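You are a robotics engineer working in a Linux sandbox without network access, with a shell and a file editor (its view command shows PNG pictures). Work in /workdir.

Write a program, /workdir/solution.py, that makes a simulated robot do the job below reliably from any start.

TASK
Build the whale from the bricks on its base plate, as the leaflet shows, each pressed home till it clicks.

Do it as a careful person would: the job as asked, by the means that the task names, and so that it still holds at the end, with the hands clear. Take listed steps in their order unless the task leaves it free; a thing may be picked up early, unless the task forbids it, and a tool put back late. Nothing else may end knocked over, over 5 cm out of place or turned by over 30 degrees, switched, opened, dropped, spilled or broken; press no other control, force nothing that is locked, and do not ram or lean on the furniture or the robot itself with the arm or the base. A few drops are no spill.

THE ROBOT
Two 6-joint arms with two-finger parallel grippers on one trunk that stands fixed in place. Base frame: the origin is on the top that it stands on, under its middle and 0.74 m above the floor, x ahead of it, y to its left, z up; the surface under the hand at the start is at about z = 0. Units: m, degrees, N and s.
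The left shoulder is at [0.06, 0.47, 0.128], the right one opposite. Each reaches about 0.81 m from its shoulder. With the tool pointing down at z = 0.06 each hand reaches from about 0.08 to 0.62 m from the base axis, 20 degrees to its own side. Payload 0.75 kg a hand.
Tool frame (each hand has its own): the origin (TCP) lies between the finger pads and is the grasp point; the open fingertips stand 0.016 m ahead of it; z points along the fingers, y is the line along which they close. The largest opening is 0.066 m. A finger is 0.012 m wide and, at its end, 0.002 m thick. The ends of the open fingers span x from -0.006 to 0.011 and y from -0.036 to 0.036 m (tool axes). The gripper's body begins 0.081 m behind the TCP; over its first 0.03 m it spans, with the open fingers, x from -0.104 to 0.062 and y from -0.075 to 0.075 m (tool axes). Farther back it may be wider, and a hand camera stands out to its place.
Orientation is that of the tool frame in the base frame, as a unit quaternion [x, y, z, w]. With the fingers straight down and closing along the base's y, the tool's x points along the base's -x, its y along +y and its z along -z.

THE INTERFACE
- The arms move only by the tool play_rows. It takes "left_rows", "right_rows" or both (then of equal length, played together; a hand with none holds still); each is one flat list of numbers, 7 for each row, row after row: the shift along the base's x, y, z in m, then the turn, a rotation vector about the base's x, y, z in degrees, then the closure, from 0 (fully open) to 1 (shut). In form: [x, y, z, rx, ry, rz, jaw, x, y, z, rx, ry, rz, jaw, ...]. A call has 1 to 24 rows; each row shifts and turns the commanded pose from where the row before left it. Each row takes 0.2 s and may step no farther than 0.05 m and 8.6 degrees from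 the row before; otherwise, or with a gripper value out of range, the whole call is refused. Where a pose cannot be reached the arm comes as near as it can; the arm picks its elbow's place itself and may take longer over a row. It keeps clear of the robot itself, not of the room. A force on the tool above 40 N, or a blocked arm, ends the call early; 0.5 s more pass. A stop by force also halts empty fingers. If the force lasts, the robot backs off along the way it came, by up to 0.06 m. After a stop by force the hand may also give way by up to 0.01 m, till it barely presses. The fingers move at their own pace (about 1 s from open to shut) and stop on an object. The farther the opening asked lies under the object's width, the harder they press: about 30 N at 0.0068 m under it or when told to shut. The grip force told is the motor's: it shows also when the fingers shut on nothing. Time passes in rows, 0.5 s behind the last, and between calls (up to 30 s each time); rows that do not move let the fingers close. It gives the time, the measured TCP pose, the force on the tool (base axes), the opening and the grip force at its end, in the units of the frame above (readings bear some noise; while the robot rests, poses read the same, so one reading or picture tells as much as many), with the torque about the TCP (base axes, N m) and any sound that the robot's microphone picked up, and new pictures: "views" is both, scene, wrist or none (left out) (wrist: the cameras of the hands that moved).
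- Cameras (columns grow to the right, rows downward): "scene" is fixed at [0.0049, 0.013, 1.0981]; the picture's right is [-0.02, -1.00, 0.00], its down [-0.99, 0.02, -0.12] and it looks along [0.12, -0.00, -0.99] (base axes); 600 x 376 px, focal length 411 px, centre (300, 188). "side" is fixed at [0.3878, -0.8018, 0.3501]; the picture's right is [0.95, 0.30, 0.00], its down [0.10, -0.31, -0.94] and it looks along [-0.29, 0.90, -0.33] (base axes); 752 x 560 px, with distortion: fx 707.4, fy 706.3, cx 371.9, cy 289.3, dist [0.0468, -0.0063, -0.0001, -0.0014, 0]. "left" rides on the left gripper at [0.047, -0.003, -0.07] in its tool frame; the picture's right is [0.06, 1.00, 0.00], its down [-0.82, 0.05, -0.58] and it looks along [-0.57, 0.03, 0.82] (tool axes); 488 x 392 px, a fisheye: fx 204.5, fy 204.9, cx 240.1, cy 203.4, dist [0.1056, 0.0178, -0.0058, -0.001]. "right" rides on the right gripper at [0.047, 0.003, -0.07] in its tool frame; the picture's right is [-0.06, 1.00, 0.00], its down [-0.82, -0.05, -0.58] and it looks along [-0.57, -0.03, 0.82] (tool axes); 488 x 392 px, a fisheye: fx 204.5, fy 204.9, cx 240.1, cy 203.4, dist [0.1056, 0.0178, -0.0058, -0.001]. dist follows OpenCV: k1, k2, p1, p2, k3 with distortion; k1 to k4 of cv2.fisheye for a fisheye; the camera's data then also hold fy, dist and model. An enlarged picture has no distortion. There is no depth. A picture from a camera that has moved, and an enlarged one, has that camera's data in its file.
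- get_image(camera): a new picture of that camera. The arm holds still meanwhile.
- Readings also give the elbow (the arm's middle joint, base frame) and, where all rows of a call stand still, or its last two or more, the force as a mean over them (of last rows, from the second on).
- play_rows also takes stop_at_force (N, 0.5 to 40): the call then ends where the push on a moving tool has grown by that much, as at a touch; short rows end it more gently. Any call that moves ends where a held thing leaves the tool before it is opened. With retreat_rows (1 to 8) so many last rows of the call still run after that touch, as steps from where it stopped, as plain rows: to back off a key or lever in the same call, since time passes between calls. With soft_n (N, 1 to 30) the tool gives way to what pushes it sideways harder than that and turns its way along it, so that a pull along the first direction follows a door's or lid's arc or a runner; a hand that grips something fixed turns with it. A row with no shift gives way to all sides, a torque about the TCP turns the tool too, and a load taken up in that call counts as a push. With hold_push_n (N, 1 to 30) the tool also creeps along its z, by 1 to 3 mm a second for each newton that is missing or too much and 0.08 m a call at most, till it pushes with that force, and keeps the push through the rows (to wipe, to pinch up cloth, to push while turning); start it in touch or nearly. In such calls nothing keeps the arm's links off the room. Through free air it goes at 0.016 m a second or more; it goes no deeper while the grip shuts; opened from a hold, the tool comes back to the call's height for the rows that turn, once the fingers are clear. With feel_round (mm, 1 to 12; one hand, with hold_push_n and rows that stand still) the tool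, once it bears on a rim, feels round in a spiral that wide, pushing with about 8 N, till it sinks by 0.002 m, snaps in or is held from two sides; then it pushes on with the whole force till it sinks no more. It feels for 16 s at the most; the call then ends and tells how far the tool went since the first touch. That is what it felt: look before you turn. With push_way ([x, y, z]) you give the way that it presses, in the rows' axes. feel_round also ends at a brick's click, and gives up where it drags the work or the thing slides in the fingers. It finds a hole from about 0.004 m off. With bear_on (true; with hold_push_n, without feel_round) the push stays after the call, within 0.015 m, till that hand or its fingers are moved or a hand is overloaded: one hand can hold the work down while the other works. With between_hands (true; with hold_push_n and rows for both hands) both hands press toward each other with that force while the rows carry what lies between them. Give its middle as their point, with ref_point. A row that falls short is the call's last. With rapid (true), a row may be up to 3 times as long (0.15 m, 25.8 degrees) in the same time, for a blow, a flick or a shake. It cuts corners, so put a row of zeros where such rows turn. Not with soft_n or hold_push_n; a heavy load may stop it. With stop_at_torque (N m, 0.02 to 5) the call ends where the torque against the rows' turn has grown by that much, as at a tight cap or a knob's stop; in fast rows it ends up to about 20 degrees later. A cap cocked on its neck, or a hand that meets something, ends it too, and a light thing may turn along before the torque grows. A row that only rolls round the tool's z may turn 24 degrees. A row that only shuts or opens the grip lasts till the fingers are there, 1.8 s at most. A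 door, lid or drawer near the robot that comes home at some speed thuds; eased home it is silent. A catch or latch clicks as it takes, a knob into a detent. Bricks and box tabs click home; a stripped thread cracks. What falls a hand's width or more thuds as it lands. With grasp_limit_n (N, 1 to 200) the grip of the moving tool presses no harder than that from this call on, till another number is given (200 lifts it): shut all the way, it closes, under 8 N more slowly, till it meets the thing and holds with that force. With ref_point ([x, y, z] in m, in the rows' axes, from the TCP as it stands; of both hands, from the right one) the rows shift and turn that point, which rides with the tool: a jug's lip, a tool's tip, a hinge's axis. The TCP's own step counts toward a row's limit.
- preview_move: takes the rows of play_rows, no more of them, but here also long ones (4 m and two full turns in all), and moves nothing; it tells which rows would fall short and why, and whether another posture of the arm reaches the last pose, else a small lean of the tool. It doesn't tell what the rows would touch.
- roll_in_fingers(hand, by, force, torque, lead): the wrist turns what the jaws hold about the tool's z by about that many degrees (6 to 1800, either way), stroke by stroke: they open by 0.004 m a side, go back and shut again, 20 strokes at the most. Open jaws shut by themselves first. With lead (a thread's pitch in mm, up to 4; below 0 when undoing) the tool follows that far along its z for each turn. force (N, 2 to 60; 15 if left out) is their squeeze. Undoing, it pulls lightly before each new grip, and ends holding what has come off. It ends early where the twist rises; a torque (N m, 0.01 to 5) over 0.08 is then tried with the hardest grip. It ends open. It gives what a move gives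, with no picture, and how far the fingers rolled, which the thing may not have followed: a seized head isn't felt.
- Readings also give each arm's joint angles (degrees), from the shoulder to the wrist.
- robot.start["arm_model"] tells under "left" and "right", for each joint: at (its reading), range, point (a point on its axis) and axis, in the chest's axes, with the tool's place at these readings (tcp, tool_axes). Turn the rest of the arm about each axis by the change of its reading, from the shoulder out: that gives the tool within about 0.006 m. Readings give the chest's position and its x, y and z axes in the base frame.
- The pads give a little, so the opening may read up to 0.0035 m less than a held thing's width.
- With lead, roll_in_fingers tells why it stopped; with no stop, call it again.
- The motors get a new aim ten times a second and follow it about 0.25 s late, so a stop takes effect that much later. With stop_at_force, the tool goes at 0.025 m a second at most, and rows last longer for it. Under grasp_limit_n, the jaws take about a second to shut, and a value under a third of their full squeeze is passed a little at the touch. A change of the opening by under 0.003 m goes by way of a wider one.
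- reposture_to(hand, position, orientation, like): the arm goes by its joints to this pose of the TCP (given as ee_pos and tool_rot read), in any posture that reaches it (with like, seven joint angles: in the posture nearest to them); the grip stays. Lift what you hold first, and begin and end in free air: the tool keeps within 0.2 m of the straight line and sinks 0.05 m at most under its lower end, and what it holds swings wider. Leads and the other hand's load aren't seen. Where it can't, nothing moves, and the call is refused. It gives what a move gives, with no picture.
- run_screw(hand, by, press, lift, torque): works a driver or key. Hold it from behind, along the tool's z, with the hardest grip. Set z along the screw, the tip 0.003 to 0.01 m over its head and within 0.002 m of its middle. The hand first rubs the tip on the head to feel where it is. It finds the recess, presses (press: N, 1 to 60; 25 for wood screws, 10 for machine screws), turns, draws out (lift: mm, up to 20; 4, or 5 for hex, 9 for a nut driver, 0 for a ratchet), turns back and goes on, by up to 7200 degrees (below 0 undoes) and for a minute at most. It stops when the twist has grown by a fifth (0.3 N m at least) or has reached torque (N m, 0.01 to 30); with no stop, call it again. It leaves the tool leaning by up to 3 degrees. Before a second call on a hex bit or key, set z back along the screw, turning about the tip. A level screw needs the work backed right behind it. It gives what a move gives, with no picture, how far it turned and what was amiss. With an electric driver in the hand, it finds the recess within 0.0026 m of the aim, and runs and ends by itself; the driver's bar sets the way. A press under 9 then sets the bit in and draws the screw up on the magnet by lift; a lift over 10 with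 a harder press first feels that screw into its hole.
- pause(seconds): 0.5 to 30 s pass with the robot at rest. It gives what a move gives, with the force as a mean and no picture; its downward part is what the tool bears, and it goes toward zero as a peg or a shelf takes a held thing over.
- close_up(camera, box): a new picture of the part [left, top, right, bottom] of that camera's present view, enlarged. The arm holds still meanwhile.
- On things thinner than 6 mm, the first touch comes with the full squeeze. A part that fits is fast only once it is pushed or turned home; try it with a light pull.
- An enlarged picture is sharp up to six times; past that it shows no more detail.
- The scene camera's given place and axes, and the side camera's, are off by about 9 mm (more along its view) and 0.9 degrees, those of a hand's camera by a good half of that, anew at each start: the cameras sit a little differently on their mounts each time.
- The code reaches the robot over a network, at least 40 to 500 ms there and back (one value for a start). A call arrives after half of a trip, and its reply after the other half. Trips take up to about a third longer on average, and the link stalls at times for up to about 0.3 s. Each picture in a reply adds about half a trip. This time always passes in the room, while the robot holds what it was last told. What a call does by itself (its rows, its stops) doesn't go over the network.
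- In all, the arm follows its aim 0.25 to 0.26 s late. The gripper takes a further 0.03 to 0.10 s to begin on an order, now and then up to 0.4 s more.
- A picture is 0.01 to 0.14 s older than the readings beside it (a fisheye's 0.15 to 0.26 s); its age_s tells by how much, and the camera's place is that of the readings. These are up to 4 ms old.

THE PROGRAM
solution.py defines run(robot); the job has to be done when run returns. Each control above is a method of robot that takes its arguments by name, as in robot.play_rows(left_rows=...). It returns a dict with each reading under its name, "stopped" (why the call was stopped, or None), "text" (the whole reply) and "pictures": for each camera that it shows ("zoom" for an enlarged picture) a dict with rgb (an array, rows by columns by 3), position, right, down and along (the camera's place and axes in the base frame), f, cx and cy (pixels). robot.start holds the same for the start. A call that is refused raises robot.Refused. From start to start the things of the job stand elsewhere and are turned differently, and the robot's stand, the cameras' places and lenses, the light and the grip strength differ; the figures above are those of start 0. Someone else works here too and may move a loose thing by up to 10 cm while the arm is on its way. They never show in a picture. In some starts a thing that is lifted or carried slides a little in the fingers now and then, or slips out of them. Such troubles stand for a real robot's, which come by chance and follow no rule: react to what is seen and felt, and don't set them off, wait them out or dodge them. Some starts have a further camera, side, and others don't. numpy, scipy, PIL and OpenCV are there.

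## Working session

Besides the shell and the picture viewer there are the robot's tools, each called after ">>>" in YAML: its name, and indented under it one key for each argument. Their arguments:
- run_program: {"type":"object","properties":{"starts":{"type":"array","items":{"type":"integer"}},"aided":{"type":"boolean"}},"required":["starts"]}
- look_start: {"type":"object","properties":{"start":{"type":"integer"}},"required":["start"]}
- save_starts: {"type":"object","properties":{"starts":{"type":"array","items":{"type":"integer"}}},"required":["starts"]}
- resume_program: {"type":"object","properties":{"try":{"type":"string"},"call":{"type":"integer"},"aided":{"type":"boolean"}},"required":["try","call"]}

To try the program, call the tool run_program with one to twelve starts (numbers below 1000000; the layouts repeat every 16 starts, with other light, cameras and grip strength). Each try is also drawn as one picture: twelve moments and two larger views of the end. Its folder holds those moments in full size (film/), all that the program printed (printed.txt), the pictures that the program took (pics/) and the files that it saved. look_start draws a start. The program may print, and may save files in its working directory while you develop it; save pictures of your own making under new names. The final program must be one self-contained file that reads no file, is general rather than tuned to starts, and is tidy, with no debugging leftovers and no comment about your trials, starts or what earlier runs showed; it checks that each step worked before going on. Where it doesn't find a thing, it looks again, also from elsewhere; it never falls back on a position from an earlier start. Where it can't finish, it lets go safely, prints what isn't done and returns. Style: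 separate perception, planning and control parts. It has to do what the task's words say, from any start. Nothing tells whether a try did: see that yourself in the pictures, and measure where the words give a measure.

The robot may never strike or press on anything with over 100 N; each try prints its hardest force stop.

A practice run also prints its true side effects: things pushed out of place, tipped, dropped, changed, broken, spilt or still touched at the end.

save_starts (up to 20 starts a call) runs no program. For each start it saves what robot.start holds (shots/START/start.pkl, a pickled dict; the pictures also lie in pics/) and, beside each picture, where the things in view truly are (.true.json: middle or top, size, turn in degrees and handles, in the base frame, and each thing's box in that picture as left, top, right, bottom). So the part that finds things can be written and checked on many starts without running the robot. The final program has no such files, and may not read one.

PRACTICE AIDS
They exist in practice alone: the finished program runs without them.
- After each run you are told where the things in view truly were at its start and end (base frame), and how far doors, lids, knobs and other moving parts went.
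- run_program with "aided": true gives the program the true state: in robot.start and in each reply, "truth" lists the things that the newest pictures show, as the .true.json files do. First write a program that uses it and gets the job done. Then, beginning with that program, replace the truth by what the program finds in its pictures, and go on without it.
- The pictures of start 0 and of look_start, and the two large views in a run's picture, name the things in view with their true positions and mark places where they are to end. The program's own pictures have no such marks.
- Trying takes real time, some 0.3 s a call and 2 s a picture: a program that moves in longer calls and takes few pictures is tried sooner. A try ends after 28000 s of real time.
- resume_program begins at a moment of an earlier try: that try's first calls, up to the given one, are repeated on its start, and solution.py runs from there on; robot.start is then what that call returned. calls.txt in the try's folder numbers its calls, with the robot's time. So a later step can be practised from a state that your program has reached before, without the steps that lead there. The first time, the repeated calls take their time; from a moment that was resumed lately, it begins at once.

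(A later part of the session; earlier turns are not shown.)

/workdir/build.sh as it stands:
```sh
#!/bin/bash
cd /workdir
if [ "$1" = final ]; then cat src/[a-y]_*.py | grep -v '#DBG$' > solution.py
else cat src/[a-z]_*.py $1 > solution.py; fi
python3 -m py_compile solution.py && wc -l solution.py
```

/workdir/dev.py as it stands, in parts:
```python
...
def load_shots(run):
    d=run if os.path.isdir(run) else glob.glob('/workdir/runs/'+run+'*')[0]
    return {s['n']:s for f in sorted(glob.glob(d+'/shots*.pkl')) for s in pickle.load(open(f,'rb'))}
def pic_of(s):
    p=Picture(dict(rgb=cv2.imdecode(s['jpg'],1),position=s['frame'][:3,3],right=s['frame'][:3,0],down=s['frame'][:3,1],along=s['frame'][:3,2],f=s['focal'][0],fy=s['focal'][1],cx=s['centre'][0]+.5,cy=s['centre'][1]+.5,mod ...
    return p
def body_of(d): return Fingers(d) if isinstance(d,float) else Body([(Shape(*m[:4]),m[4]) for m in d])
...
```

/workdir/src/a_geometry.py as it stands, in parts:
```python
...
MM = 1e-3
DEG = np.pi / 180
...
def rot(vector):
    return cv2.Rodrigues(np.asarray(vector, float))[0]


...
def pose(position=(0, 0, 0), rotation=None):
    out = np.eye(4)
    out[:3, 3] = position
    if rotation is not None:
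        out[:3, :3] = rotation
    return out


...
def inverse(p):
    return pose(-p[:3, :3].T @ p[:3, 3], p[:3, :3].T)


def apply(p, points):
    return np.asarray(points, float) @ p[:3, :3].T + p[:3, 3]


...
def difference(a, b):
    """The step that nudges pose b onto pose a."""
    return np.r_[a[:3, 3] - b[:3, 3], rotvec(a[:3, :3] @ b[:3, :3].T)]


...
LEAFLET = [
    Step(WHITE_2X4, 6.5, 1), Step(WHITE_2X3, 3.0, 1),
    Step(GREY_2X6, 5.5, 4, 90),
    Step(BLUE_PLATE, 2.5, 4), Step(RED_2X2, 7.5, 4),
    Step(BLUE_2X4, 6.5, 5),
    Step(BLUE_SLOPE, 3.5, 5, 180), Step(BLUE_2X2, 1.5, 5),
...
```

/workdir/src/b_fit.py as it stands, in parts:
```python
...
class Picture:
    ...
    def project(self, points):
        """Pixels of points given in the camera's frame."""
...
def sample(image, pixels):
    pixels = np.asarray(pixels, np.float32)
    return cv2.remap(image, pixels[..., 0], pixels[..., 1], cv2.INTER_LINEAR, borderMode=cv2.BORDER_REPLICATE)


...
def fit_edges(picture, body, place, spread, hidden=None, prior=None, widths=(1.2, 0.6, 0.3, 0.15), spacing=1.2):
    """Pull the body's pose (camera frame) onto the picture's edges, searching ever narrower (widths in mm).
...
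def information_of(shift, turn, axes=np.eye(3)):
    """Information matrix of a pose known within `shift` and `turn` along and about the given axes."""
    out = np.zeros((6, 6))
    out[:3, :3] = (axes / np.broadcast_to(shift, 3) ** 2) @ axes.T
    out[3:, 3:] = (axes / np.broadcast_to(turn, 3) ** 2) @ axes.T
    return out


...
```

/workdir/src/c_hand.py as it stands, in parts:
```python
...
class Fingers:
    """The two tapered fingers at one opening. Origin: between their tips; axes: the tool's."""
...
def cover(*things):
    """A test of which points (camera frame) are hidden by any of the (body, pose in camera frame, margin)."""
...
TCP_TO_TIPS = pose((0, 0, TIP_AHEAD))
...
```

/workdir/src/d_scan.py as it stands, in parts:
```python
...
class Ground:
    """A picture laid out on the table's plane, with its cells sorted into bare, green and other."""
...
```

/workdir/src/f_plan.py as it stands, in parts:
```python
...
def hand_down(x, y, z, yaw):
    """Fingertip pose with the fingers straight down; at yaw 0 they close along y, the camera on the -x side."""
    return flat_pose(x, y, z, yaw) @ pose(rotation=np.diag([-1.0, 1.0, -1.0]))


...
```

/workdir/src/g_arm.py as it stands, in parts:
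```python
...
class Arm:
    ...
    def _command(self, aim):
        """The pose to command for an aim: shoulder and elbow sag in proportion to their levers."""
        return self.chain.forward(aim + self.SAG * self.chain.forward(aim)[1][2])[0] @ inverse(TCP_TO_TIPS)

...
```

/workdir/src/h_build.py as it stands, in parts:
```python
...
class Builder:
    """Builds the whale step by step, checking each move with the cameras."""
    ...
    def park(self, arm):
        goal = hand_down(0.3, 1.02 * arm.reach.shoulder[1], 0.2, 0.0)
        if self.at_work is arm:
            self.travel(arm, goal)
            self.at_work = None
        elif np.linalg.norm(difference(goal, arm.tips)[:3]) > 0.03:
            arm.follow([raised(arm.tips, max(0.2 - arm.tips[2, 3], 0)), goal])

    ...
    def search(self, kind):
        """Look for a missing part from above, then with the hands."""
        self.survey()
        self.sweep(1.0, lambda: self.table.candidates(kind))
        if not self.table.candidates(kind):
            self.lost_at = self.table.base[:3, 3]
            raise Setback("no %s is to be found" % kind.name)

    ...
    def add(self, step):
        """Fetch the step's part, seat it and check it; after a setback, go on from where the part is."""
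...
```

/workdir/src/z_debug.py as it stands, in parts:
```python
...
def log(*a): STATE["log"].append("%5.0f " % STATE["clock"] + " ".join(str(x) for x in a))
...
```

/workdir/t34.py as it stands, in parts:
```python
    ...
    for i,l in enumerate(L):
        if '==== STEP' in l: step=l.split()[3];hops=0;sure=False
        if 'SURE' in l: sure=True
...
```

```bash
cd /workdir; sed -n '1,150p' src/d_scan.py; grep -h -B1 "trim miss" runs/025_*/log.txt | grep -v "^--" | sed 's/  */ /g' | awk '{ if ($2=="follow") printf "\n%s %s %s", $6,$7,$8; else printf " -> %s %s %s",$4,$5,$6}' | tr -d '(' | head -50 | paste - - | column -t -s$'\t'
```

```text
# =============================================================================
# Perception: finding the board, the base plate and the loose parts in a picture
# =============================================================================

WORK_AREA = np.array([[-0.1, -0.56], [0.56, 0.66]])
GROUND_LEVEL = 15 * MM
LEAST_PATCH = 300 * MM ** 2
FAIR_FIT = 0.42


# Colours as log(red/green), log(blue/green) and log brightness, each relative to the wood and the board.
# Every colour runs from how it looks in shade to how it looks in glare.
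COLOURS = {
    "white": [(-0.15, 0.25, 0.15), (-0.13, 0.25, 0.7)],
    "grey": [(-0.2, 0.3, -0.5), (-0.2, 0.3, -0.1), (-0.17, 0.3, 0.1)],
    "red": [(1.3, 0.25, -0.9), (0.65, 0.25, -0.3), (0.1, 0.22, 0.4)],
    "blue": [(-1.3, 1.2, -1.3), (-0.7, 1.0, -0.6), (-0.4, 0.8, -0.25), (-0.25, 0.48, 0.1)],
    "light blue": [(-0.8, 0.65, -0.3), (-0.5, 0.5, 0.1), (-0.32, 0.4, 0.45)],
}
COLOUR_SPREAD, SHADOW_SPREAD = np.array([0.1, 0.1, 0.25]), 0.65


def colour_distance(tints, colour):
    stops = np.array(COLOURS[colour])
    track = np.concatenate([np.linspace(p, q, 6) for p, q in zip(stops, stops[1:])])
    off = np.asarray(tints)[..., None, :] - track
    off[..., 2] *= np.where(off[..., 2] < 0, COLOUR_SPREAD[2] / SHADOW_SPREAD, 1)
    return np.linalg.norm(off / COLOUR_SPREAD, axis=-1).min(-1)


class Ground:
    """A picture laid out on the table's plane, with its cells sorted into bare, green and other."""

    CELL = 1.25 * MM

    def __init__(self, picture, hidden=None, area=WORK_AREA):
        self.picture, self.eye = picture, picture.frame[:3, 3]
        x, y = (np.arange(low, high, self.CELL) for low, high in np.transpose(area))
        self.points = np.dstack([*np.meshgrid(x, y), np.full((len(y), len(x)), GROUND_LEVEL)])
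        seen = apply(inverse(picture.frame), self.points)
        pixels = picture.project(seen)
        self.visible = picture.contains(pixels) & (seen[..., 2] > 0)
        if hidden is not None:
            coarse = self.visible[::3, ::3].copy()
            coarse[coarse] = ~hidden(seen[::3, ::3][coarse])
            self.visible &= np.repeat(np.repeat(coarse, 3, 0), 3, 1)[:len(y), :len(x)]
        tone = np.log(cv2.GaussianBlur(sample(picture.rgb, pixels).astype(np.float32), (0, 0), 1.0) + 6)
        tints = np.dstack([tone[..., 0] - tone[..., 1], tone[..., 2] - tone[..., 1], tone.mean(2)])
        tan = self.visible & (np.abs(tints[..., 0] - 0.22) < 0.25) & (np.abs(tints[..., 1] + 0.42) < 0.28)
        self.tints = tints - (np.median(tints[tan], 0) if tan.any() else (0.13, -0.3, 4.7))
        red, blue, light = np.moveaxis(self.tints, 2, 0)
        self.green = self.visible & (red < -0.17) & (blue < -0.1)
        cool = blue - 0.5 * red
        shadows = self.visible & ~self.green & (light < -0.25) & (cool < 0.3)
        if shadows.sum() > 300:
            cool = cool + np.clip(np.median(cool[shadows] / -light[shadows]), 0, 0.3) * np.clip(light, -0.8, 0)
        self.close = close = self.eye[2] < 0.6
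        neutral = cool > (0.18 if close else 0.15)
        self.other = self.visible & ((neutral & (light > (-1.7 if close else -0.7)))
                                     | (blue - red > 0.95) | ((red > 0.2) & (blue > 0.08)))
        self.glare = (light > 0.15) & (cool > -0.5)
        self.bare = self.visible & ~self.other & ~neutral & (light > (-1.7 if close else -1.2))

    def around(self, patch, margin=40):
        """The piece of the ground round a patch, and the patch in it."""
        x, y, width, height = cv2.boundingRect(patch.astype(np.uint8))
        window = np.s_[max(y - margin, 0):y + height + margin, max(x - margin, 0):x + width + margin]
        piece = copy.copy(self)
        for name in ("points", "visible", "tints", "green", "other", "glare", "bare"):
            setattr(piece, name, getattr(self, name)[window])
        return piece, patch[window]

    def cells(self, points):
        """Where points (base frame) appear on the plane, as columns and rows."""
        rays = points - self.eye
        flat = self.eye[:2] + rays[..., :2] * (GROUND_LEVEL - self.eye[2]) / rays[..., 2:]
        return (flat - self.points[0, 0, :2]) / self.CELL

    def at(self, mask, points):
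        """The mask's value where each point appears; False outside the piece of ground."""
        columns, rows = np.round(self.cells(points)).astype(int).T
        inside = (columns >= 0) & (columns < mask.shape[1]) & (rows >= 0) & (rows < mask.shape[0])
        return inside & mask[rows * inside, columns * inside]

    def shows_bare(self, point):
        """Whether the picture shows that nothing lies at that point."""
        column, row = np.round(self.cells(point)).astype(int)
        window = self.bare[max(row - 6, 0):max(row + 7, 0), max(column - 6, 0):max(column + 7, 0)]
        return window.sum() > 0.9 * 13 ** 2

    def shows_all(self, patch):
        return self.visible[grown(patch, 3)].mean() > 0.97

    def silhouette(self, body, place):
        corners = apply(place, body.corners())
        hull = cv2.convexHull(np.round(self.cells(np.r_[corners, corners + (0, 0, STUD_H / 2)])).astype(np.int32))
        return cv2.fillConvexPoly(np.zeros(self.visible.shape, np.uint8), hull, 1) > 0

    def patches(self, mask):
        """The connected pieces of a mask, without specks and threads."""
        mask = (mask & self.visible).astype(np.uint8)
        mask = cv2.morphologyEx(mask, cv2.MORPH_CLOSE, np.ones((3, 3), np.uint8))
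        mask = cv2.morphologyEx(mask, cv2.MORPH_OPEN, np.ones((7, 7), np.uint8))
        count, labels, stats, _ = cv2.connectedComponentsWithStats(mask)
        return [labels == k for k in range(1, count) if stats[k, cv2.CC_STAT_AREA] * self.CELL ** 2 > LEAST_PATCH]

    def middle(self, patch, height):
        """The point at that height which is seen in the middle of the patch."""
        ray = self.points[patch].mean(0) - self.eye
        return self.eye + ray * (height - self.eye[2]) / ray[2]


def fit_standing(picture, body, place, level, reach, yaws, hidden=None, cell=0.8 * MM):
    """Best fit of a body that stands upright near `place` (base frame). The fit's pose is in the camera's frame."""
    start = inverse(picture.frame) @ place
    firm, loose = (information_of((10 * MM, 10 * MM, height), (tilt, tilt, 10 * DEG), start[:3, :3])
                   for height, tilt in ((0.5 * MM, 0.1 * DEG), (3 * MM, 1.0 * DEG)))
    rough = max((fit_edges(picture, body, found, firm, hidden, widths=(1.0, 0.5))
                 for _, found in search_edges(picture, body, start, level, reach, yaws, hidden=hidden, cell=cell)),
                key=lambda fit: fit.score)
    return fit_edges(picture, body, rough.pose, loose, hidden, widths=(0.5, 0.3, 0.15))


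def fit_near(picture, kind, guesses, hidden):
    """Fit a part that should be at the first of the poses (camera frame); if it isn't, search round each in turn."""
    spread = information_of(8 * MM, 5 * DEG)
    best = fit_edges(picture, kind.body, guesses[0], spread, hidden)
    for guess in guesses:
        if best.score < 0.6 - 0.08 * (guess is not guesses[0]):
            found = search_edges(picture, kind.body, guess, kind.shape.height, 12 * MM, np.arange(-9, 10, 3) * DEG,
                                 (-4 * MM, 0, 4 * MM), hidden)
            best = max([best] + [fit_edges(picture, kind.body, place, spread, hidden) for _, place in found],
                       key=lambda fit: fit.score)
    return best


def upright(place, z=None):
    return flat_pose(place[0, 3], place[1, 3], place[2, 3] if z is None else z, yaw_of(place))


def find_board(picture):
    """The board's pose, with its y pointing away from the robot, and the score of the match."""
    place = flat_pose(*WORK_AREA.mean(0), 0, -np.pi / 2)
    for cell, reach, turn, step in ((4 * MM, 0.2, 30, 1.0), (1.2 * MM, 0.012, 1.2, 0.2)):
        score, found = search_edges(picture, Board(), inverse(picture.frame) @ place, Board.RIM_TOP, reach,
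                                    np.arange(-turn, turn + step / 2, step) * DEG, cell=cell, keep=1)[0]
        place = picture.frame @ found
    return place, scorebash: column: command not found
```

```bash
cd /workdir; grep -h -B1 "trim miss" runs/025_*/log.txt | grep -v "^--" | sed 's/  */ /g' | awk '{ if ($2=="follow") printf "\n%s %s %s", $6,$7,$8; else printf " -> %s %s %s",$4,$5,$6}' | tr -d '(' | head -60 | paste - - ; grep -n "class Board" -A12 src/*.py | cut -c1-150; cat > t35.py <<'EOF'
from dev import *
S=load_shots('025_start57');s=S[48];p=pic_of(s)
g=Ground(p)
im=sample(p.rgb,p.project(apply(inverse(p.frame),g.points)))
o=im.copy();o[g.other]=(255,0,255)
out=np.concatenate([im,o],1)[::-1]
out=cv2.rotate(out,cv2.ROTATE_90_COUNTERCLOCKWISE)
cv2.imwrite('v/l.png',cv2.resize(out,None,fx=.9,fy=.9)[...,::-1])
print(apply(inverse(s['extra']['board']),(0.497,0.473,0)))
EOF
python3 t35.py
```

```text
	-2.4 1.8 -1.5 -> -0.5 1.0 -1.4
0.1 -1.4 -2.4 -> -0.7 1.3 1.1 -> -0.2 -0.1 0.7	-0.6 1.1 1.3 -> 0.3 -0.1 1.6 -> 0.3 -0.1 2.1 -> 0.3 1.7 1.8
2.2 0.7 0.9 -> -0.6 -1.1 -0.3	-2.3 -1.7 -0.8 -> 0.6 -0.3 0.4
1.1 1.8 -0.1 -> 0.0 -0.3 -0.5	1.4 2.5 0.3 -> -0.1 0.2 0.2
1.0 0.8 2.2 -> -0.5 0.5 -1.1 -> 0.1 -0.7 0.4	1.7 1.5 0.4 -> -0.5 0.4 0.1
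-0.0 1.2 1.2 -> -0.4 -0.4 1.5 -> 0.2 0.2 1.5 -> -0.6 0.7 0.1	0.3 -1.1 1.4 -> 0.4 1.0 -1.2 -> -0.4 -0.7 1.7 -> 0.6 0.2 -1.4
1.4 1.7 -0.0 -> -0.8 -0.1 0.2	-2.2 0.5 0.1 -> -0.3 -0.7 -0.0
-0.7 -0.0 -1.0 -> 0.3 0.8 0.8	2.5 -0.1 0.4 -> -0.6 0.1 -1.4
0.1 -2.1 0.4 -> -0.1 1.4 -2.0 -> -0.2 -0.8 1.2	0.2 0.0 1.0 -> -0.2 -1.4 1.0 -> 0.3 0.8 0.8
1.2 2.0 -0.4 -> -0.6 -1.4 -2.8	0.3 -0.6 2.6 -> -0.3 0.5 2.7 -> 1.0 0.5 1.7
-1.0 -1.1 -1.2 -> -0.4 -0.2 -0.5	0.2 0.9 0.9 -> -0.3 -1.4 0.7
1.3 -0.6 1.0 -> -0.6 -0.2 -0.4	0.4 0.1 -1.4 -> 0.7 -1.3 -0.9 -> 1.1 -0.3 -0.1
-0.6 -1.9 -1.6 -> 0.8 0.0 1.0 -> 0.8 -0.2 0.8	-1.2 -1.7 -1.1 -> -0.7 -0.0 -0.8
-1.0 2.8 -1.2 -> 1.1 -0.3 -0.9 -> 0.2 -0.6 0.3	1.1 -2.9 -0.5 -> 0.8 0.0 0.1
0.5 -1.1 -1.1 -> 0.5 0.5 2.8 -> -1.5 -1.9 -0.4 -> 0.6 1.2 0.8	2.0 -0.5 0.5 -> -0.5 1.4 -2.6
-0.5 1.0 2.0 -> 0.5 -0.8 1.6	-0.8 1.9 -1.6 -> -0.6 -0.1 -0.4
0.9 2.5 0.3 -> -0.1 -0.6 0.1	-0.9 -2.5 0.9 -> -0.1 0.6 -0.3
-1.2 1.7 -1.4 -> 0.0 0.0 -0.6	-2.2 -0.6 0.7 -> 0.2 0.8 0.6
1.8 0.9 -0.3 -> 0.0 0.1 1.0 -> -0.4 0.1 0.8	0.8 -0.8 1.2 -> -0.5 0.1 0.1
-1.9 -2.5 -0.9 -> 0.4 0.6 -0.0	0.4 -2.2 -0.7 -> 0.1 -0.0 -0.4
1.0 1.3 0.9 -> -0.1 0.2 0.5	
src/a_geometry.py:234:class Board:
src/a_geometry.py-235-    """The building board: a shallow tray with a rim. Origin: middle of its foot; x: its length."""
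src/a_geometry.py-236-
src/a_geometry.py-237-    HALF = np.array([400 * MM, 135 * MM])
src/a_geometry.py-238-    FLOOR, RIM_TOP, RIM_WIDTH = 8 * MM, 14 * MM, 5 * MM
src/a_geometry.py-239-    SIGNS = np.array([(-1, -1), (1, -1), (1, 1), (-1, 1)])
src/a_geometry.py-240-
src/a_geometry.py-241-    def corners(self):
src/a_geometry.py-242-        return np.c_[self.SIGNS * self.HALF, np.full(4, self.RIM_TOP)]
src/a_geometry.py-243-
src/a_geometry.py-244-    def edges(self, eye, spacing):
src/a_geometry.py-245-        points, tangents = [], []
src/a_geometry.py-246-        for inset, level, facing in ((0, self.RIM_TOP, 0), (self.RIM_WIDTH, self.RIM_TOP, 0),
[-0.45  0.16  0.  ]
```

View /workdir/v/l.png

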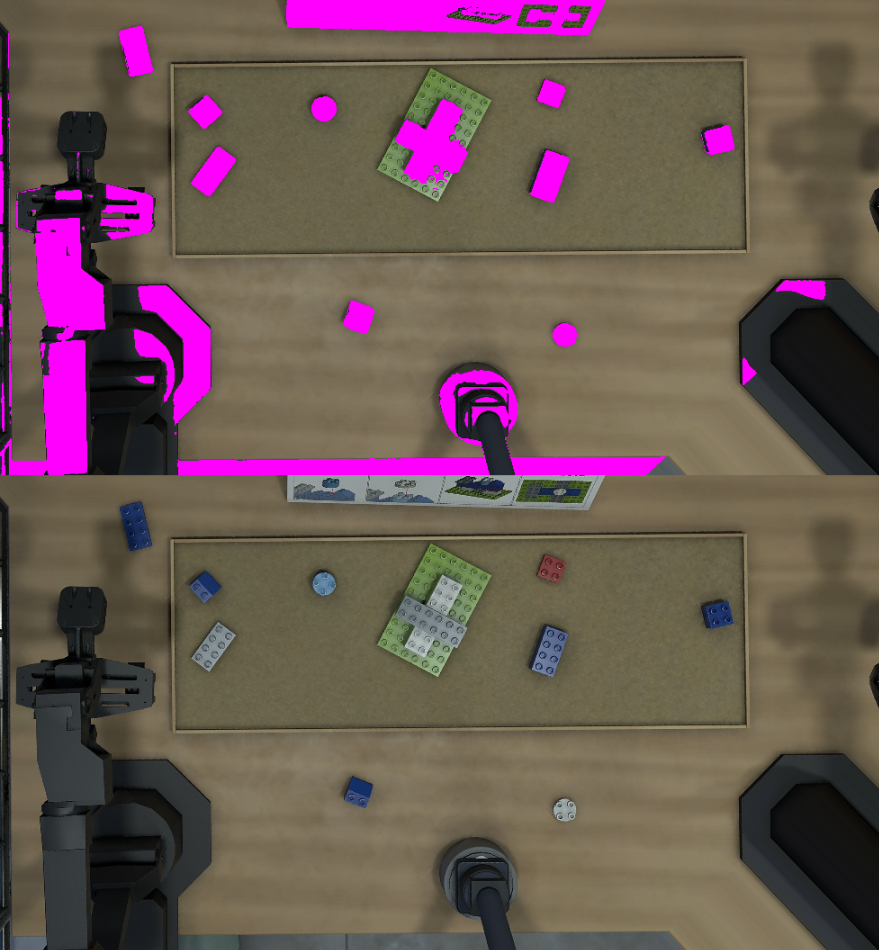

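```bash
cd /workdir; cat > ovp.py <<'EOF'
def run(robot):
    b = Builder(robot); out = []; shown = set()
    for arm in b.arms.values(): b.park(arm)
    arm = list(b.arms.values())[0]; sh = arm.reach.shoulder
    for bearing, z, lean in ((0, 4, 0), (0, 4, 20), (0, 4, -20), (-45, 4, 0), (0, 50, 0), (-100, 4, 0)):
        print("bearing", bearing, "z", z, "lean", lean)
        way = np.array([np.cos(bearing * DEG), np.sin(bearing * DEG)])
        line = []
        for twist in range(-160, 161, 20):
            radii = np.arange(0.25, 0.105, -0.0075)
            def at(r, zz): return hand_down(*(sh[:2] + r * way), zz, (bearing + twist) * DEG) @ pose(rotation=rot((0, lean * DEG, 0))) @ inverse(TCP_TO_TIPS)
            half = hand_down(*(sh[:2] + 0.25 * way), 0.15, (bearing + twist / 2) * DEG) @ inverse(TCP_TO_TIPS)
            places = [arm._command(arm.aim), half, at(0.25, 0.15)] + [at(r, z * MM) for r in radii]
            rows = [[*difference(q, p)[:3], *(difference(q, p)[3:] / DEG), 0.3] for p, q in zip(places, places[1:])]
            try:
                reply = robot.preview_move(left_rows=np.ravel(rows).tolist()); text = reply["text"]
            except robot.Refused as e:
                text = "REFUSED " + str(e); reply = {}
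            out.append((bearing, z, lean, twist, text))
            if len(shown) < 2 and twist in (0, 100) and twist not in shown:
                shown.add(twist); print(list(reply.keys())); print(text[:1200])
    pickle.dump(out, open("prev.pkl", "wb"))
EOF
./build.sh ovp.py
```

```text
2417 solution.py
```

>>> run_program:
  starts: [59]

```text
start 59: the program ran to its end; ended at 56 s after 104 calls; force stops 0; side effects: none; picture: runs/026_start59/film.png
truly, at the start (base frame, m): light green base plate middle [0.373, -0.017, 0.013], turned 81.0 degrees; white two-by-four brick middle [0.227, 0.176, 0.02], turned -87.0 degrees; white two-by-three brick middle [0.085, 0.117, 0.012], turned -47.0 degrees; grey two-by-six building plate middle [0.15, -0.149, 0.005], turned 145.0 degrees; red two-by-two building plate middle [0.259, 0.089, 0.013], turned 172.0 degrees; blue two-by-four building plate middle [0.215, 0.495, 0.005], turned -110.0 degrees; blue two-by-four brick middle [0.142, -0.036, 0.012], turned -22.0 degrees; blue two-by-two sloped brick middle [0.428, 0.491, 0.012], turned 25.0 degrees; blue two-by-two brick middle [0.344, -0.333, 0.02], turned -139.0 degrees; grey two-by-four building plate middle [0.319, 0.368, 0.013], turned -105.0 degrees; blue two-by-two sloped brick middle [0.299, 0.269, 0.02], turned 97.0 degrees; light blue round brick middle [0.391, 0.147, 0.02], turned 121.0 degrees; white round plate middle [0.386, -0.24, 0.013], turned -52.0 degrees; building board middle [0.335, 0.02, 0.007], turned -90.0 degrees; whale leaflet middle [0.603, 0.027, 0.133], turned -87.0 degrees
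truly, at the end (base frame, m): light green base plate middle [0.373, -0.017, 0.013], turned 81.0 degrees; white two-by-four brick middle [0.227, 0.176, 0.02], turned -87.0 degrees; white two-by-three brick middle [0.085, 0.117, 0.012], turned -47.0 degrees; grey two-by-six building plate middle [0.15, -0.149, 0.005], turned 145.0 degrees; red two-by-two building plate middle [0.259, 0.089, 0.013], turned 172.0 degrees; blue two-by-four building plate middle [0.215, 0.495, 0.005], turned -110.0 degrees; blue two-by-four brick middle [0.142, -0.036, 0.012], turned -22.0 degrees; blue two-by-two sloped brick middle [0.428, 0.491, 0.012], turned 25.0 degrees; blue two-by-two brick middle [0.344, -0.333, 0.02], turned -139.0 degrees; grey two-by-four building plate middle [0.319, 0.368, 0.013], turned -105.0 degrees; blue two-by-two sloped brick middle [0.299, 0.269, 0.02], turned 97.0 degrees; light blue round brick middle [0.391, 0.147, 0.02], turned 121.0 degrees; white round plate middle [0.386, -0.24, 0.013], turned -52.0 degrees
bearing 0 z 4 lean 0
['stopped', 'text', 'left hand would fall short', 'pictures']
left hand would fall short: row 19, 20, 21, 22 (row 19: the arm would meet the robot's body; short by 0.008 m and 0.0 degrees; no clear posture reaches the last pose from here)
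['stopped', 'text', 'left hand would fall short', 'pictures']
left hand would fall short: row 14, 15, 16, 17, 18, 19, 20, 21, 22 (row 14: the arm would meet the robot's body; short by 0.006 m and 0.0 degrees; no clear posture reaches the last pose from here)
bearing 0 z 4 lean 20
bearing 0 z 4 lean -20
bearing -45 z 4 lean 0
bearing 0 z 50 lean 0
bearing -100 z 4 lean 0
```

```bash
cd /workdir; python3 - <<'EOF'
import pickle,re,numpy as np
out=pickle.load(open('runs/026_start59/prev.pkl','rb'))
radii=np.arange(0.25,0.105,-0.0075);key=None;why=set()
print('twist'.ljust(16),' '.join('%4d'%t for t in range(-160,161,20)),end='')
for b,z,l,t,text in out:
    if (b,z,l)!=key: key=(b,z,l);print('\n'+str(key).ljust(16),end='')
    m=re.search(r'\(row (\d+): ([^;]*)',text)
    if m: why.add(m[2]);k=int(m[1])-3;print(' %4d'%(radii[k]*1000) if k>=0 else '  r%d '%int(m[1]),end='')
    else: print('    .',end='')
print('\n',why,[o[4] for o in out if 'row' not in o[4]][:1])
EOF
```

```text
twist            -160 -140 -120 -100  -80  -60  -40  -20    0   20   40   60   80  100  120  140  160
(0, 4, 0)         152  167  167  167  167  167  159  144  129  144  167  167  167  167  167  159  152
(0, 4, 20)        250  204  189  182  159  159  144  122  107  122  144  159  167  189  189  204  250
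(0, 4, -20)       122  144  159  167  182  189  182  197  197  189  189  189  182  159  152  137  122
(-45, 4, 0)       152  167  174  167  174  174  159  137  129  144  167  174  174  174  174  159  152
(0, 50, 0)        137  152  152  152  152  152  144  129  122  137  144  152  152  152  152  144  129
(-100, 4, 0)      r1   152  167  167  167  174  159  144  129  137  152  167  167  167  174  167  152
 {'joint 6 at its end (1 is at the shoulder)', "the arm would meet the robot's body"} []
```

```bash
cd /workdir; cat dev.py | head -60; sed -n '150,181p' src/b_fit.py; ls runs/025_start49
```

```text
import glob,pickle,time,os
import numpy as np
np.set_printoptions(linewidth=220,suppress=True,precision=2)
for f in sorted(glob.glob('/workdir/src/[a-z]_*.py')): exec(compile(open(f).read(),f,'exec'),globals())
def shape_of(n):
    if 'base' in n: return Shape(10,6,PLATE_H)
    h=PLATE_H if 'plate' in n else BRICK_H
    if 'round' in n: return Shape(2,2,h,'round')
    if 'slop' in n: return Shape(2,2,h,'slope')
    return Shape(6 if 'six' in n else 4 if 'four' in n else 3 if 'three' in n else 2,2,h)
def draw(pic,items,s=1,gamma=0.7):
    im=cv2.resize(((pic.rgb/255.)**gamma*255).astype(np.uint8),None,fx=s,fy=s,interpolation=cv2.INTER_CUBIC)
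    for body,T,hid in items:
        P,_,k=visible_edges(pic,body,T,hid,1.2*MM)
        for p in (pic.project(apply(T,P))+.5)*s-.5: cv2.circle(im,tuple(np.round(p*16).astype(int)),8,(255,0,255),-1,cv2.LINE_AA,4)
    return im
def sheet(ims,cols,name='v/l.png',size=None):
    if size: ims=[cv2.resize(i,(size,size),interpolation=cv2.INTER_AREA) for i in ims]
    h=max(i.shape[0] for i in ims);w=max(i.shape[1] for i in ims)
    ims=[np.pad(i,((0,h-i.shape[0]),(0,w-i.shape[1]),(0,0))) for i in ims]
    while len(ims)%cols: ims.append(ims[0]*0)
    cv2.imwrite(name,np.vstack([np.hstack(ims[i:i+cols]) for i in range(0,len(ims),cols)])[:,:,::-1])
def last(n=1): return sorted(glob.glob('/workdir/runs/*'),key=os.path.getmtime)[-n]
def mosaic(L):
    d=dict(L['scene']);z=4
    im=cv2.resize(d['rgb'],None,fx=z,fy=z,interpolation=cv2.INTER_CUBIC)
    for b,t in L['tiles']: im[b[1]*z:b[3]*z,b[0]*z:b[2]*z]=t['rgb']
    d.update(rgb=im,f=d['f']*z,cx=d['cx']*z,cy=d['cy']*z)
    return Picture(d)
def mosaic(L):
    d=dict(L['scene']);z=4
    im=cv2.resize(d['rgb'],None,fx=z,fy=z,interpolation=cv2.INTER_CUBIC)
    for b,t in L['tiles']:
        part=im[b[1]*z:b[3]*z,b[0]*z:b[2]*z]
        part[:]=np.clip(t['rgb']*(part.mean((0,1))/t['rgb'].mean((0,1))),0,255)
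    d.update(rgb=im,f=d['f']*z,cx=d['cx']*z,cy=d['cy']*z)
    return Picture(d)
def kind_of(n):
    s=shape_of(n)
    for k in LOOSE_KINDS+[BASE_PLATE]:
        if (k.shape.columns,k.shape.height,k.shape.form)==(s.columns,s.height,s.form) and (k.name.split()[0]==n.split()[0] or 'base' in n): return k
def tints(g):
    im=np.zeros(g.visible.shape+(3,),np.uint8);im[g.bare]=(90,70,30)
    im[g.other]=255;im[g.green]=(0,200,0)
    return im.transpose(1,0,2)[::-1,::-1]
def load_shots(run):
    d=run if os.path.isdir(run) else glob.glob('/workdir/runs/'+run+'*')[0]
    return {s['n']:s for f in sorted(glob.glob(d+'/shots*.pkl')) for s in pickle.load(open(f,'rb'))}
def pic_of(s):
    p=Picture(dict(rgb=cv2.imdecode(s['jpg'],1),position=s['frame'][:3,3],right=s['frame'][:3,0],down=s['frame'][:3,1],along=s['frame'][:3,2],f=s['focal'][0],fy=s['focal'][1],cx=s['centre'][0]+.5,cy=s['centre'][1]+.5,model=s['model'],dist=s['dist']))
    return p
def body_of(d): return Fingers(d) if isinstance(d,float) else Body([(Shape(*m[:4]),m[4]) for m in d])
def render(s,size=None,overlay=True):
    p=pic_of(s);im=draw(p,[(body_of(b),T,None) for _,b,T,_ in s['items']] if overlay else [])
    if size: im=cv2.resize(im,(size,size*im.shape[0]//im.shape[1]),interpolation=cv2.INTER_AREA)
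    cv2.putText(im,'%d %s '%(s['n'],s['tag'])+' '.join('%.2f'%i[3] for i in s['items']),(3,14),0,.45,(255,255,0),1)
    return im
    ground = apply(place, np.dstack([*np.meshgrid(axis, axis), np.full((len(axis),) * 2, level)]))
    pixels = picture.project(ground)
    scale = picture.focal[0] / np.linalg.norm(place[:3, 3]) * cell
    source = cv2.GaussianBlur(picture.rgb, (0, 0), 0.35 * scale) if scale > 1.5 else picture.rgb
    field = direction_field(sample(source, pixels))
    valid = picture.contains(pixels)
    if hidden is not None:
        coarse = ground[::3, ::3]
        covered = hidden(coarse.reshape(-1, 3)).reshape(coarse.shape[:2])
        valid &= ~np.repeat(np.repeat(covered, 3, 0), 3, 1)[:len(axis), :len(axis)]
    field = cv2.GaussianBlur(field * valid[..., None], (0, 0), 0.7)
    found = []
    for yaw in yaws:
        turn = flat_pose(0, 0, 0, yaw)
        points, tangents, _ = body.edges(apply(inverse(turn), eye), 1.5 * cell)
        for lift in lifts:
            raised = unit(eye) * lift
            a, b = (apply(turn, p) + raised - eye for p in (points, points + 1e-4 * tangents))
            a, b = (eye[:2] + v[:, :2] * (level - eye[2]) / v[:, 2:] for v in (a, b))
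            t = unit(b - a)
            index = np.clip(np.round(a / cell).astype(int) + inner, 0, 2 * inner)
            template = np.zeros((2 * inner + 1, 2 * inner + 1, 2), np.float32)
            np.add.at(template, (index[:, 1], index[:, 0]),
                      np.c_[t[:, 1] ** 2 - t[:, 0] ** 2, -2 * t[:, 0] * t[:, 1]] / len(a))
            scores = cv2.matchTemplate(field, template, cv2.TM_CCORR)
            for _ in range(min(keep, 2)):
                _, score, _, at = cv2.minMaxLoc(scores)
                shift = np.r_[(np.array(at) - slide) * cell, 0] * (1 - raised[2] / (eye[2] - level))
                found.append((score, place @ pose(shift + raised) @ turn))
                cv2.circle(scores, at, int(4 * MM / cell), -1.0, -1)
    found.sort(key=lambda item: -item[0])
    return found[:keep]
calls.txt
film
film.png
log.txt
moves.pkl
pics
printed.txt
shots000.pkl
shots018.pkl
shots032.pkl
shots040.pkl
shots051.pkl
shots061.pkl
shots068.pkl
shots084.pkl
shots097.pkl
solution.py
```

```bash
cd /workdir; cat > t36.py <<'EOF'
from dev import *
import sys,re
out=[]
for r in sorted(glob.glob('runs/025_*'))[int(sys.argv[1])::2]:
    S=load_shots(r);L=open(r+'/log.txt').read().split('\n')
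    ref=None;step=None;fing=None;pressed=False
    for i,l in enumerate(L):
        if '==== STEP' in l: step=int(l.split()[3]);ref=None
        if re.search(r'press [1-9]\d',l): pressed=True
        m=re.search(r'#(\d+) (\w+)',l)
        if not m or int(m[1]) not in S: continue
        s=S[int(m[1])]
        if m[2]=='scan': fing=s['extra']['covers'][0][1]
        if m[2]!='held': continue
        kind=LEAFLET[step].kind;it=s['items'];tags=[x[0] for x in it]
        if 'seat' not in tags:
            ref=it[0][2];refscore=it[0][3];pressed=False;prev=ref;n=0;continue
        n+=1
        if n>4: continue
        p=pic_of(s);whale=it[tags.index('seat')]
        h0=cover((Fingers(0.0305),fing,0.7*MM));h1=cover((Fingers(0.0305),fing,0.7*MM),(body_of(whale[1]),whale[2],-0.5*MM))
        fr=fit_edges(p,kind.body,ref,information_of(8*MM,5*DEG),h1)
        ti=fit_edges(p,kind.body,ref,information_of(0.5*MM,0.8*DEG),h1,widths=(0.6,0.3,0.15))
        d=lambda T:(lambda v:np.r_[v[:3]/MM,v[3:]/DEG])(difference(inverse(fing)@T,inverse(fing)@ref))
        out.append((r[-2:],int(m[1]),step,pressed,refscore,it[0][3],d(it[0][2]),fr.score,d(fr.pose),ti.score,d(ti.pose)))
pickle.dump(out,open('t36_%s.pkl'%sys.argv[1],'wb'))
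EOF
export OMP_NUM_THREADS=1; (python3 t36.py 0 & python3 t36.py 1; wait); python3 - <<'EOF'
import pickle,numpy as np
np.set_printoptions(linewidth=220,suppress=True,precision=1)
o=pickle.load(open('t36_0.pkl','rb'))+pickle.load(open('t36_1.pkl','rb'))
for st in range(12):
    a=[x for x in o if x[2]==st and not x[3]]
    print(st,len(a),*['%.2f %s'%(np.mean([x[k] for x in a]),np.sqrt(np.mean([x[k+1]**2 for x in a],0))[:5]) for k in (5,7,9)])
for x in o:
    if x[7]-x[9]>0.03 or np.abs(x[8][:3]).max()>1.2 or np.abs(x[6][:3]).max()>1.2 or x[9]<0.4: print(x[0],x[1],'st',x[2],'P' if x[3] else '-','%.2f'%x[4],*['%.2f %s'%(x[k],x[k+1][:5]) for k in (5,7,9)])
EOF
```

```text
0 39 0.60 [0.1 0.  0.1 0.1 0.2] 0.59 [0.1 0.  0.1 0.1 0.2] 0.59 [0.1 0.  0.1 0.1 0.2]
1 34 0.55 [0.1 0.1 0.3 0.3 0.3] 0.55 [0.1 0.1 0.3 0.3 0.3] 0.55 [0.1 0.1 0.3 0.2 0.3]
2 29 0.60 [0.1 0.  0.1 0.2 0.1] 0.58 [0.1 0.  0.1 0.2 0.1] 0.58 [0.1 0.  0.1 0.1 0.1]
3 36 0.58 [0.1 0.1 0.2 0.4 0.9] 0.55 [0.1 0.1 0.2 0.5 0.9] 0.55 [0.1 0.1 0.2 0.3 0.9]
4 25 0.60 [0.2 0.1 0.4 0.4 0.4] 0.57 [0.2 0.1 0.3 0.4 0.5] 0.57 [0.1 0.  0.2 0.2 0.4]
5 27 0.58 [0.5 0.2 0.8 0.5 0.7] 0.55 [0.3 0.2 0.7 0.5 0.4] 0.55 [0.1 0.1 0.6 0.3 0.1]
6 35 0.53 [2.1 0.3 0.8 1.1 6.1] 0.53 [0.3 0.3 0.8 0.9 1.7] 0.52 [0.2 0.1 0.6 0.3 0.8]
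7 25 0.59 [0.2 0.2 0.2 0.6 0.5] 0.58 [0.2 0.2 0.3 0.5 0.5] 0.58 [0.1 0.1 0.2 0.3 0.3]
8 25 0.65 [0.  0.  0.1 0.1 0.1] 0.64 [0.  0.  0.1 0.2 0.1] 0.64 [0.  0.  0.1 0.1 0.1]
9 20 0.59 [0.5 0.1 0.2 0.5 1.9] 0.58 [0.5 0.2 0.3 0.5 1.7] 0.57 [0.1 0.1 0.1 0.2 0.3]
10 18 0.52 [0.5 0.1 0.6 0.2 1.5] 0.52 [0.5 0.1 0.5 0.2 1.5] 0.51 [0.2 0.1 0.3 0.2 1. ]
11 19 0.56 [0.1 0.1 0.2 0.6 1. ] 0.55 [0.1 0.1 0.2 0.5 1. ] 0.55 [0.1 0.1 0.2 0.2 0.7]
48 62 st 6 - 0.46 0.52 [-0.   0.1 -0.6 -0.4 -1.6] 0.50 [ 0.   0.3 -0.8 -0.8 -1.8] 0.47 [-0.1  0.1 -0.3 -0.3 -1.1]
48 63 st 6 - 0.46 0.57 [ 0.   0.3 -0.8 -0.7 -1.7] 0.54 [ 0.1  0.4 -0.9 -1.1 -1.9] 0.51 [ 0.1  0.2 -0.7 -0.3 -1.2]
48 97 st 9 P 0.69 0.64 [-0.1 -0.  -2.8  0.1 -0.4] 0.67 [-0.2 -0.  -2.7  0.1 -0.4] 0.67 [-0.3 -0.  -2.5  0.1 -0.4]
50 58 st 6 - 0.50 0.56 [-0.5  0.1  1.9 -0.5 -4.7] 0.49 [-0.4 -0.   2.2  0.  -2.4] 0.46 [-0.1 -0.   1.9 -0.1 -2. ]
50 59 st 6 - 0.50 0.54 [-0.5 -0.   1.8 -0.1 -4.7] 0.49 [-0.3  0.   2.1 -0.2 -2.5] 0.46 [-0.1  0.   1.9 -0.1 -2.1]
50 60 st 6 - 0.50 0.53 [-0.5 -0.3  1.8  0.6 -5.1] 0.47 [-0.4 -0.3  2.2  1.  -2.4] 0.44 [-0.2 -0.1  1.8 -0.1 -2.1]
55 91 st 6 - 0.41 0.50 [ 0.6  0.5 -0.  -2.5  3.6] 0.49 [ 0.6  0.2 -0.1 -1.7  3.5] 0.46 [ 0.3 -0.  -0.2 -0.3  1. ]
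55 112 st 7 P 0.48 0.53 [-0.2  0.1 -1.5 -0.5  0.1] 0.51 [-0.1  0.  -1.4 -0.3  0.8] 0.51 [-0.2 -0.  -1.3 -0.3  0.5]
55 130 st 9 - 0.53 0.52 [ 1.1 -0.1 -0.3 -0.   3.3] 0.49 [ 1.1 -0.  -0.4 -0.   3.3] 0.42 [-0.2  0.2  0.  -0.4 -0.2]
55 132 st 9 - 0.53 0.52 [ 1.3  0.1 -0.4 -0.6  3.9] 0.51 [ 1.3  0.  -0.3 -0.4  4.1] 0.45 [-0.1 -0.3  0.   0.1  0.1]
55 146 st 10 - 0.59 0.53 [ 1.2  0.  -0.6 -0.   4.1] 0.55 [ 1.1  0.  -0.6 -0.1  4. ] 0.49 [ 0.6  0.1 -0.2 -0.3  3.1]
55 147 st 10 - 0.59 0.50 [ 1.1  0.1 -0.5 -0.1  4.1] 0.53 [ 1.2  0.  -0.6 -0.   4.2] 0.45 [ 0.1  0.3  0.1 -0.5  2.6]
60 58 st 5 - 0.58 0.56 [ 0.1  0.1  2.4 -0.1  0. ] 0.55 [ 0.1  0.1  2.4 -0.1  0. ] 0.55 [ 0.1  0.1  2.2 -0.1  0. ]
60 59 st 5 - 0.58 0.58 [-0.  -0.   2.4  0.2 -0. ] 0.56 [-0.1 -0.   2.5  0.2 -0. ] 0.56 [-0.  -0.   2.4  0.1 -0. ]
60 67 st 6 - 0.68 0.43 [  8.6  -0.7  -2.    2.3 -24.4] 0.47 [-0.2 -0.1 -0.   0.3 -0.1] 0.47 [-0.1 -0.1 -0.1  0.2 -0.1]
49 58 st 4 P 0.58 0.47 [-0.4 -0.1 -2.7  1.4 -0.6] 0.43 [-0.4 -0.1 -2.8  1.1 -0.8] 0.43 [-0.9 -0.1 -2.   0.8 -0.5]
49 90 st 7 P 0.57 0.37 [ 1.8  0.9  1.6 -2.1  5.4] 0.32 [ 1.9  0.8  1.  -2.   5.3] 0.50 [ 0.2 -0.  -0.2  0.2  0.3]
49 91 st 7 P 0.57 0.52 [ 0.2  0.3 -0.5 -0.6 -0. ] 0.53 [-0.7  0.5  0.4 -0.9 -1.1] 0.50 [-0.3  0.  -0.1 -0.  -0.9]
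51 98 st 9 - 0.56 0.53 [ 1.4 -0.4 -0.2  1.3  6. ] 0.49 [ 1.4  0.1 -1.1 -0.5  4.5] 0.51 [ 0.1 -0.  -0.2 -0.2  0.2]
56 108 st 5 - 0.49 0.57 [ 1.6  0.4 -1.6 -0.8  2.1] 0.47 [ 0.2  0.1 -0.3 -0.4 -0.1] 0.47 [ 0.2  0.1 -0.3 -0.3 -0.1]
56 109 st 5 - 0.49 0.61 [ 1.6  0.5 -1.5 -0.9  2. ] 0.48 [ 0.   0.1 -0.1 -0.3 -0.1] 0.48 [ 0.   0.  -0.1 -0.2 -0.1]
56 110 st 5 - 0.49 0.62 [ 1.4  0.5 -1.4 -0.8  1.7] 0.60 [ 1.4  0.5 -1.4 -1.   1.7] 0.48 [-0.  -0.   0.1 -0.   0.1]
62 107 st 6 - 0.60 0.53 [  8.3  -0.5  -1.3   1.8 -22.7] 0.57 [-0.1  0.   0.1 -0.1 -0.3] 0.57 [-0.1  0.  -0.  -0.1 -0.2]
```

```bash
cd /workdir; cat > t37.py <<'EOF'
import re,glob,sys,numpy as np
np.set_printoptions(linewidth=200,suppress=True,precision=2)
seqs=[]
for r in sorted(glob.glob('runs/%s_*'%sys.argv[1])):
    cur=[];hop=None;sure=False
    for l in open(r+'/log.txt'):
        if 'hover' in l or 'STEP' in l:
            if cur: seqs.append((r[-2:],step,cur))
            cur=[];sure=False
        if 'STEP' in l: step=l.split()[3]
        if 'SURE' in l: sure=True
        if 'hop way' in l and not sure: hop=l
        m=re.search(r'lies \((\S+) (\S+) (\S+) \| (\S+) (\S+) (\S+)\) aside (\S+)',l)
        if m and hop: cur.append([float(x) for x in m.groups()]);hop=None
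for k in range(5):
    P=np.array([(s[k][:2],s[k+1][:2]) for _,_,s in seqs if len(s)>k+1]);a=P[:,0].ravel();b=P[:,1].ravel()
    print(k,len(P),'slope %.2f rms %.2f -> %.2f resid %.2f'%(a@b/(a@a),a.std(),np.sqrt((b**2).mean()),(b-a*(a@b/(a@a))).std()))
print(np.bincount([len(s) for _,_,s in seqs]))
for r,st,s in seqs:
    if len(s)>6: print(r,st,' '.join('%.1f,%.1f,%.1f/%.1f'%(e[0],e[1],e[2],e[5]) for e in s[:10]))
EOF
python3 t37.py 025; for s in 55 56; do grep -B6 -m1 "slid too far" runs/025_start$s/log.txt | grep travel; done; python3 - <<'EOF'
import pickle,glob
s=pickle.load(open(glob.glob('/workdir/shots/*/start.pkl')[0],'rb'))
print([j['range'] for j in s['arm_model']['left']['joints']] if 'joints' in s['arm_model']['left'] else s['arm_model']['left'].keys())
EOF
```

```text
0 59 slope 0.20 rms 1.37 -> 0.71 resid 0.66
1 27 slope 0.61 rms 1.00 -> 0.86 resid 0.60
2 17 slope 0.78 rms 1.07 -> 1.01 resid 0.58
3 15 slope 0.50 rms 1.07 -> 0.84 resid 0.63
4 10 slope 0.94 rms 0.99 -> 1.05 resid 0.45
[ 0 49 32 10  2  5  0  2  0  1  0  0  1  0  1  1  1  3]
51 6 0.1,0.9,5.0/-0.2 -0.4,1.2,5.0/-0.3 -0.3,1.4,5.1/-0.3 -0.3,1.6,5.1/-0.4 -0.4,2.0,5.1/-0.3 0.0,1.2,5.1/-0.4 0.5,-0.1,3.5/-0.3
52 8 1.4,-1.6,4.3/-0.0 0.8,-1.5,4.4/-0.0 0.7,-1.9,4.3/-0.1 0.7,-1.4,4.2/-0.1 0.8,-1.5,4.1/-0.1 0.7,-1.9,4.0/-0.1 0.8,-1.2,4.0/-0.1 1.0,-1.5,4.0/0.0 0.9,-2.4,3.9/0.0 1.0,-2.3,4.0/0.0
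54 0 1.9,0.2,4.8/-0.0 1.4,0.3,4.7/-0.0 1.2,0.8,4.7/-0.1 0.7,0.3,4.6/-0.0 1.5,1.0,4.6/-0.0 1.7,0.8,4.6/0.1 0.9,0.2,4.5/0.0 1.1,0.3,4.5/0.1 2.1,0.7,4.4/0.1 2.1,0.8,4.5/-0.0
54 2 0.2,-1.6,4.1/-0.2 -0.1,-0.9,4.0/0.1 -0.3,-1.6,4.0/-0.1 -0.1,-1.3,4.0/-0.1 -0.1,-0.8,3.9/-0.1 -0.2,-1.1,4.0/-0.1 0.1,-1.6,4.0/-0.0 -0.2,-1.1,4.0/-0.2 0.6,-1.2,4.0/-0.2 0.1,-1.7,4.0/-0.1
55 4 -1.0,-0.6,3.8/-0.0 -1.5,0.1,3.9/0.0 -1.2,-0.1,3.8/0.0 -1.6,0.0,3.9/0.2 -0.9,-0.2,3.8/0.2 -0.8,-0.4,3.8/0.0 -1.2,-0.4,3.8/0.1 -1.2,-0.0,3.8/0.2 0.0,-0.4,2.7/0.1
56 3 1.8,0.1,5.7/-0.2 0.3,-0.9,4.3/-0.0 0.2,-1.1,4.3/-0.0 1.4,0.0,5.1/-0.1 1.2,-0.1,4.7/-0.0 1.7,0.1,5.8/0.2 1.4,0.2,5.7/-0.0 1.4,0.2,5.6/-0.0 2.6,0.5,4.8/-0.0 1.7,0.0,5.0/-0.0
56 3 -1.3,1.2,27.7/-0.0 -2.6,-0.2,4.8/-0.1 -0.3,1.1,4.3/0.0 -0.4,1.0,4.3/-0.1 0.3,1.5,4.3/0.1 0.2,1.2,4.3/-0.1 0.5,1.7,4.3/0.1 -2.0,0.3,5.6/0.2 -1.8,0.4,5.5/0.1 -1.0,0.9,5.4/0.0
56 9 -1.4,0.3,4.2/-0.0 -1.4,-0.5,4.5/-0.0 -1.2,-0.2,4.4/-0.0 -0.9,-0.2,4.5/0.4 -1.2,-0.2,4.6/0.0 -0.7,0.8,4.5/0.0 -0.1,0.2,3.2/-0.2
62 1 1.3,-1.1,4.9/-0.2 1.1,-0.9,4.8/-0.0 1.2,-1.2,4.9/-0.0 1.1,-1.1,4.8/-0.0 0.7,-0.9,4.8/-0.1 1.5,-1.5,4.8/-0.0 1.0,-1.3,4.8/0.0 1.8,-1.6,4.7/-0.1 1.2,-1.3,4.8/0.0 0.8,-1.2,4.7/0.0
62 5 1.4,-0.4,4.2/0.1 1.1,-0.6,4.4/-0.2 1.7,-0.9,4.3/0.1 1.5,-0.3,4.2/-0.2 1.4,-0.2,4.2/-0.2 0.9,-0.3,4.3/-0.2 1.9,-0.9,4.5/-0.3 2.1,-1.8,4.5/0.1 2.1,-1.6,4.5/-0.1 1.0,-0.6,4.4/-0.2
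  536 travel left (312 -50 84.1 y-76 t0.3)
  910 travel right (268 -84 88.7 y-101 t0.4)
dict_keys(['at', 'range', 'point', 'axis', 'slides', 'tcp', 'tool_axes'])
```

```bash
cd /workdir; cat t15.py | head -20; python3 - <<'EOF'
import pickle,glob,json,numpy as np
s=pickle.load(open(glob.glob('/workdir/shots/*/start.pkl')[0],'rb'))
print(s['arm_model']['left']['range'])
seen=set()
for d in sorted(glob.glob('/workdir/shots/*')):
    n=int(d.split('/')[-1])
    if n%16 in seen: continue
    seen.add(n%16)
    T={}
    for f in glob.glob(d+'/**/*.true.json',recursive=True):
        t=json.load(open(f))
        for o in (t if isinstance(t,list) else t.get('things',t)):
            T[(o['name'],tuple(o['middle']))]=o
    for o in T.values():
        x,y,z=o['middle']
        for sy in (.47,-.47):
            r=np.hypot(x-.06,y-sy)
            if r<.2 and 'board' not in o['name']: print(n%16,o['name'],o['middle'],'r %.3f'%r,'twist %.0f'%((o.get('turn',o.get('turned',0))-np.degrees(np.arctan2(y-sy,x-.06))+90)%180-90))
EOF
```

```text
from dev import *
import sys,json
def truths():
    if os.path.exists('v/truths.pkl'): return pickle.load(open('v/truths.pkl','rb'))
    import t11
    out={}
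    for k in range(16):
        tb,_=t11.truth_table(k)
        out[k]=[(p.kind.name,p.pose) for p in tb.loose]
    pickle.dump(out,open('v/truths.pkl','wb'));return out
TR=truths();KIND={k.name:k for k in LOOSE_KINDS}
def cases(run='019',tag='raw'):
    for d in sorted(glob.glob('runs/%s_start*'%run)):
        k=int(d.split('start')[1]);S=load_shots(d)
        for n,s in S.items():
            if s['tag']==tag: yield k,n,s
def setup(s):
    p=pic_of(s);e=s['extra'];covers=[(body_of(b),T,m) for b,T,m in e['covers']]
    hid=cover(*covers,(BASE_PLATE.body,inverse(p.frame)@e['base'],4*MM))
    m=e['middle'];g=Ground(p,hid,[m[:2]-.19,m[:2]+.19])
[[-175.0, 175.0], [-104.0, 70.0], [0.0, 0.0], [2.0, 178.0], [-175.0, 175.0], [-105.0, 126.0], [-175.0, 175.0]]Traceback (most recent call last):
  File "<stdin>", line 13, in <module>
KeyError: 'middle'
```

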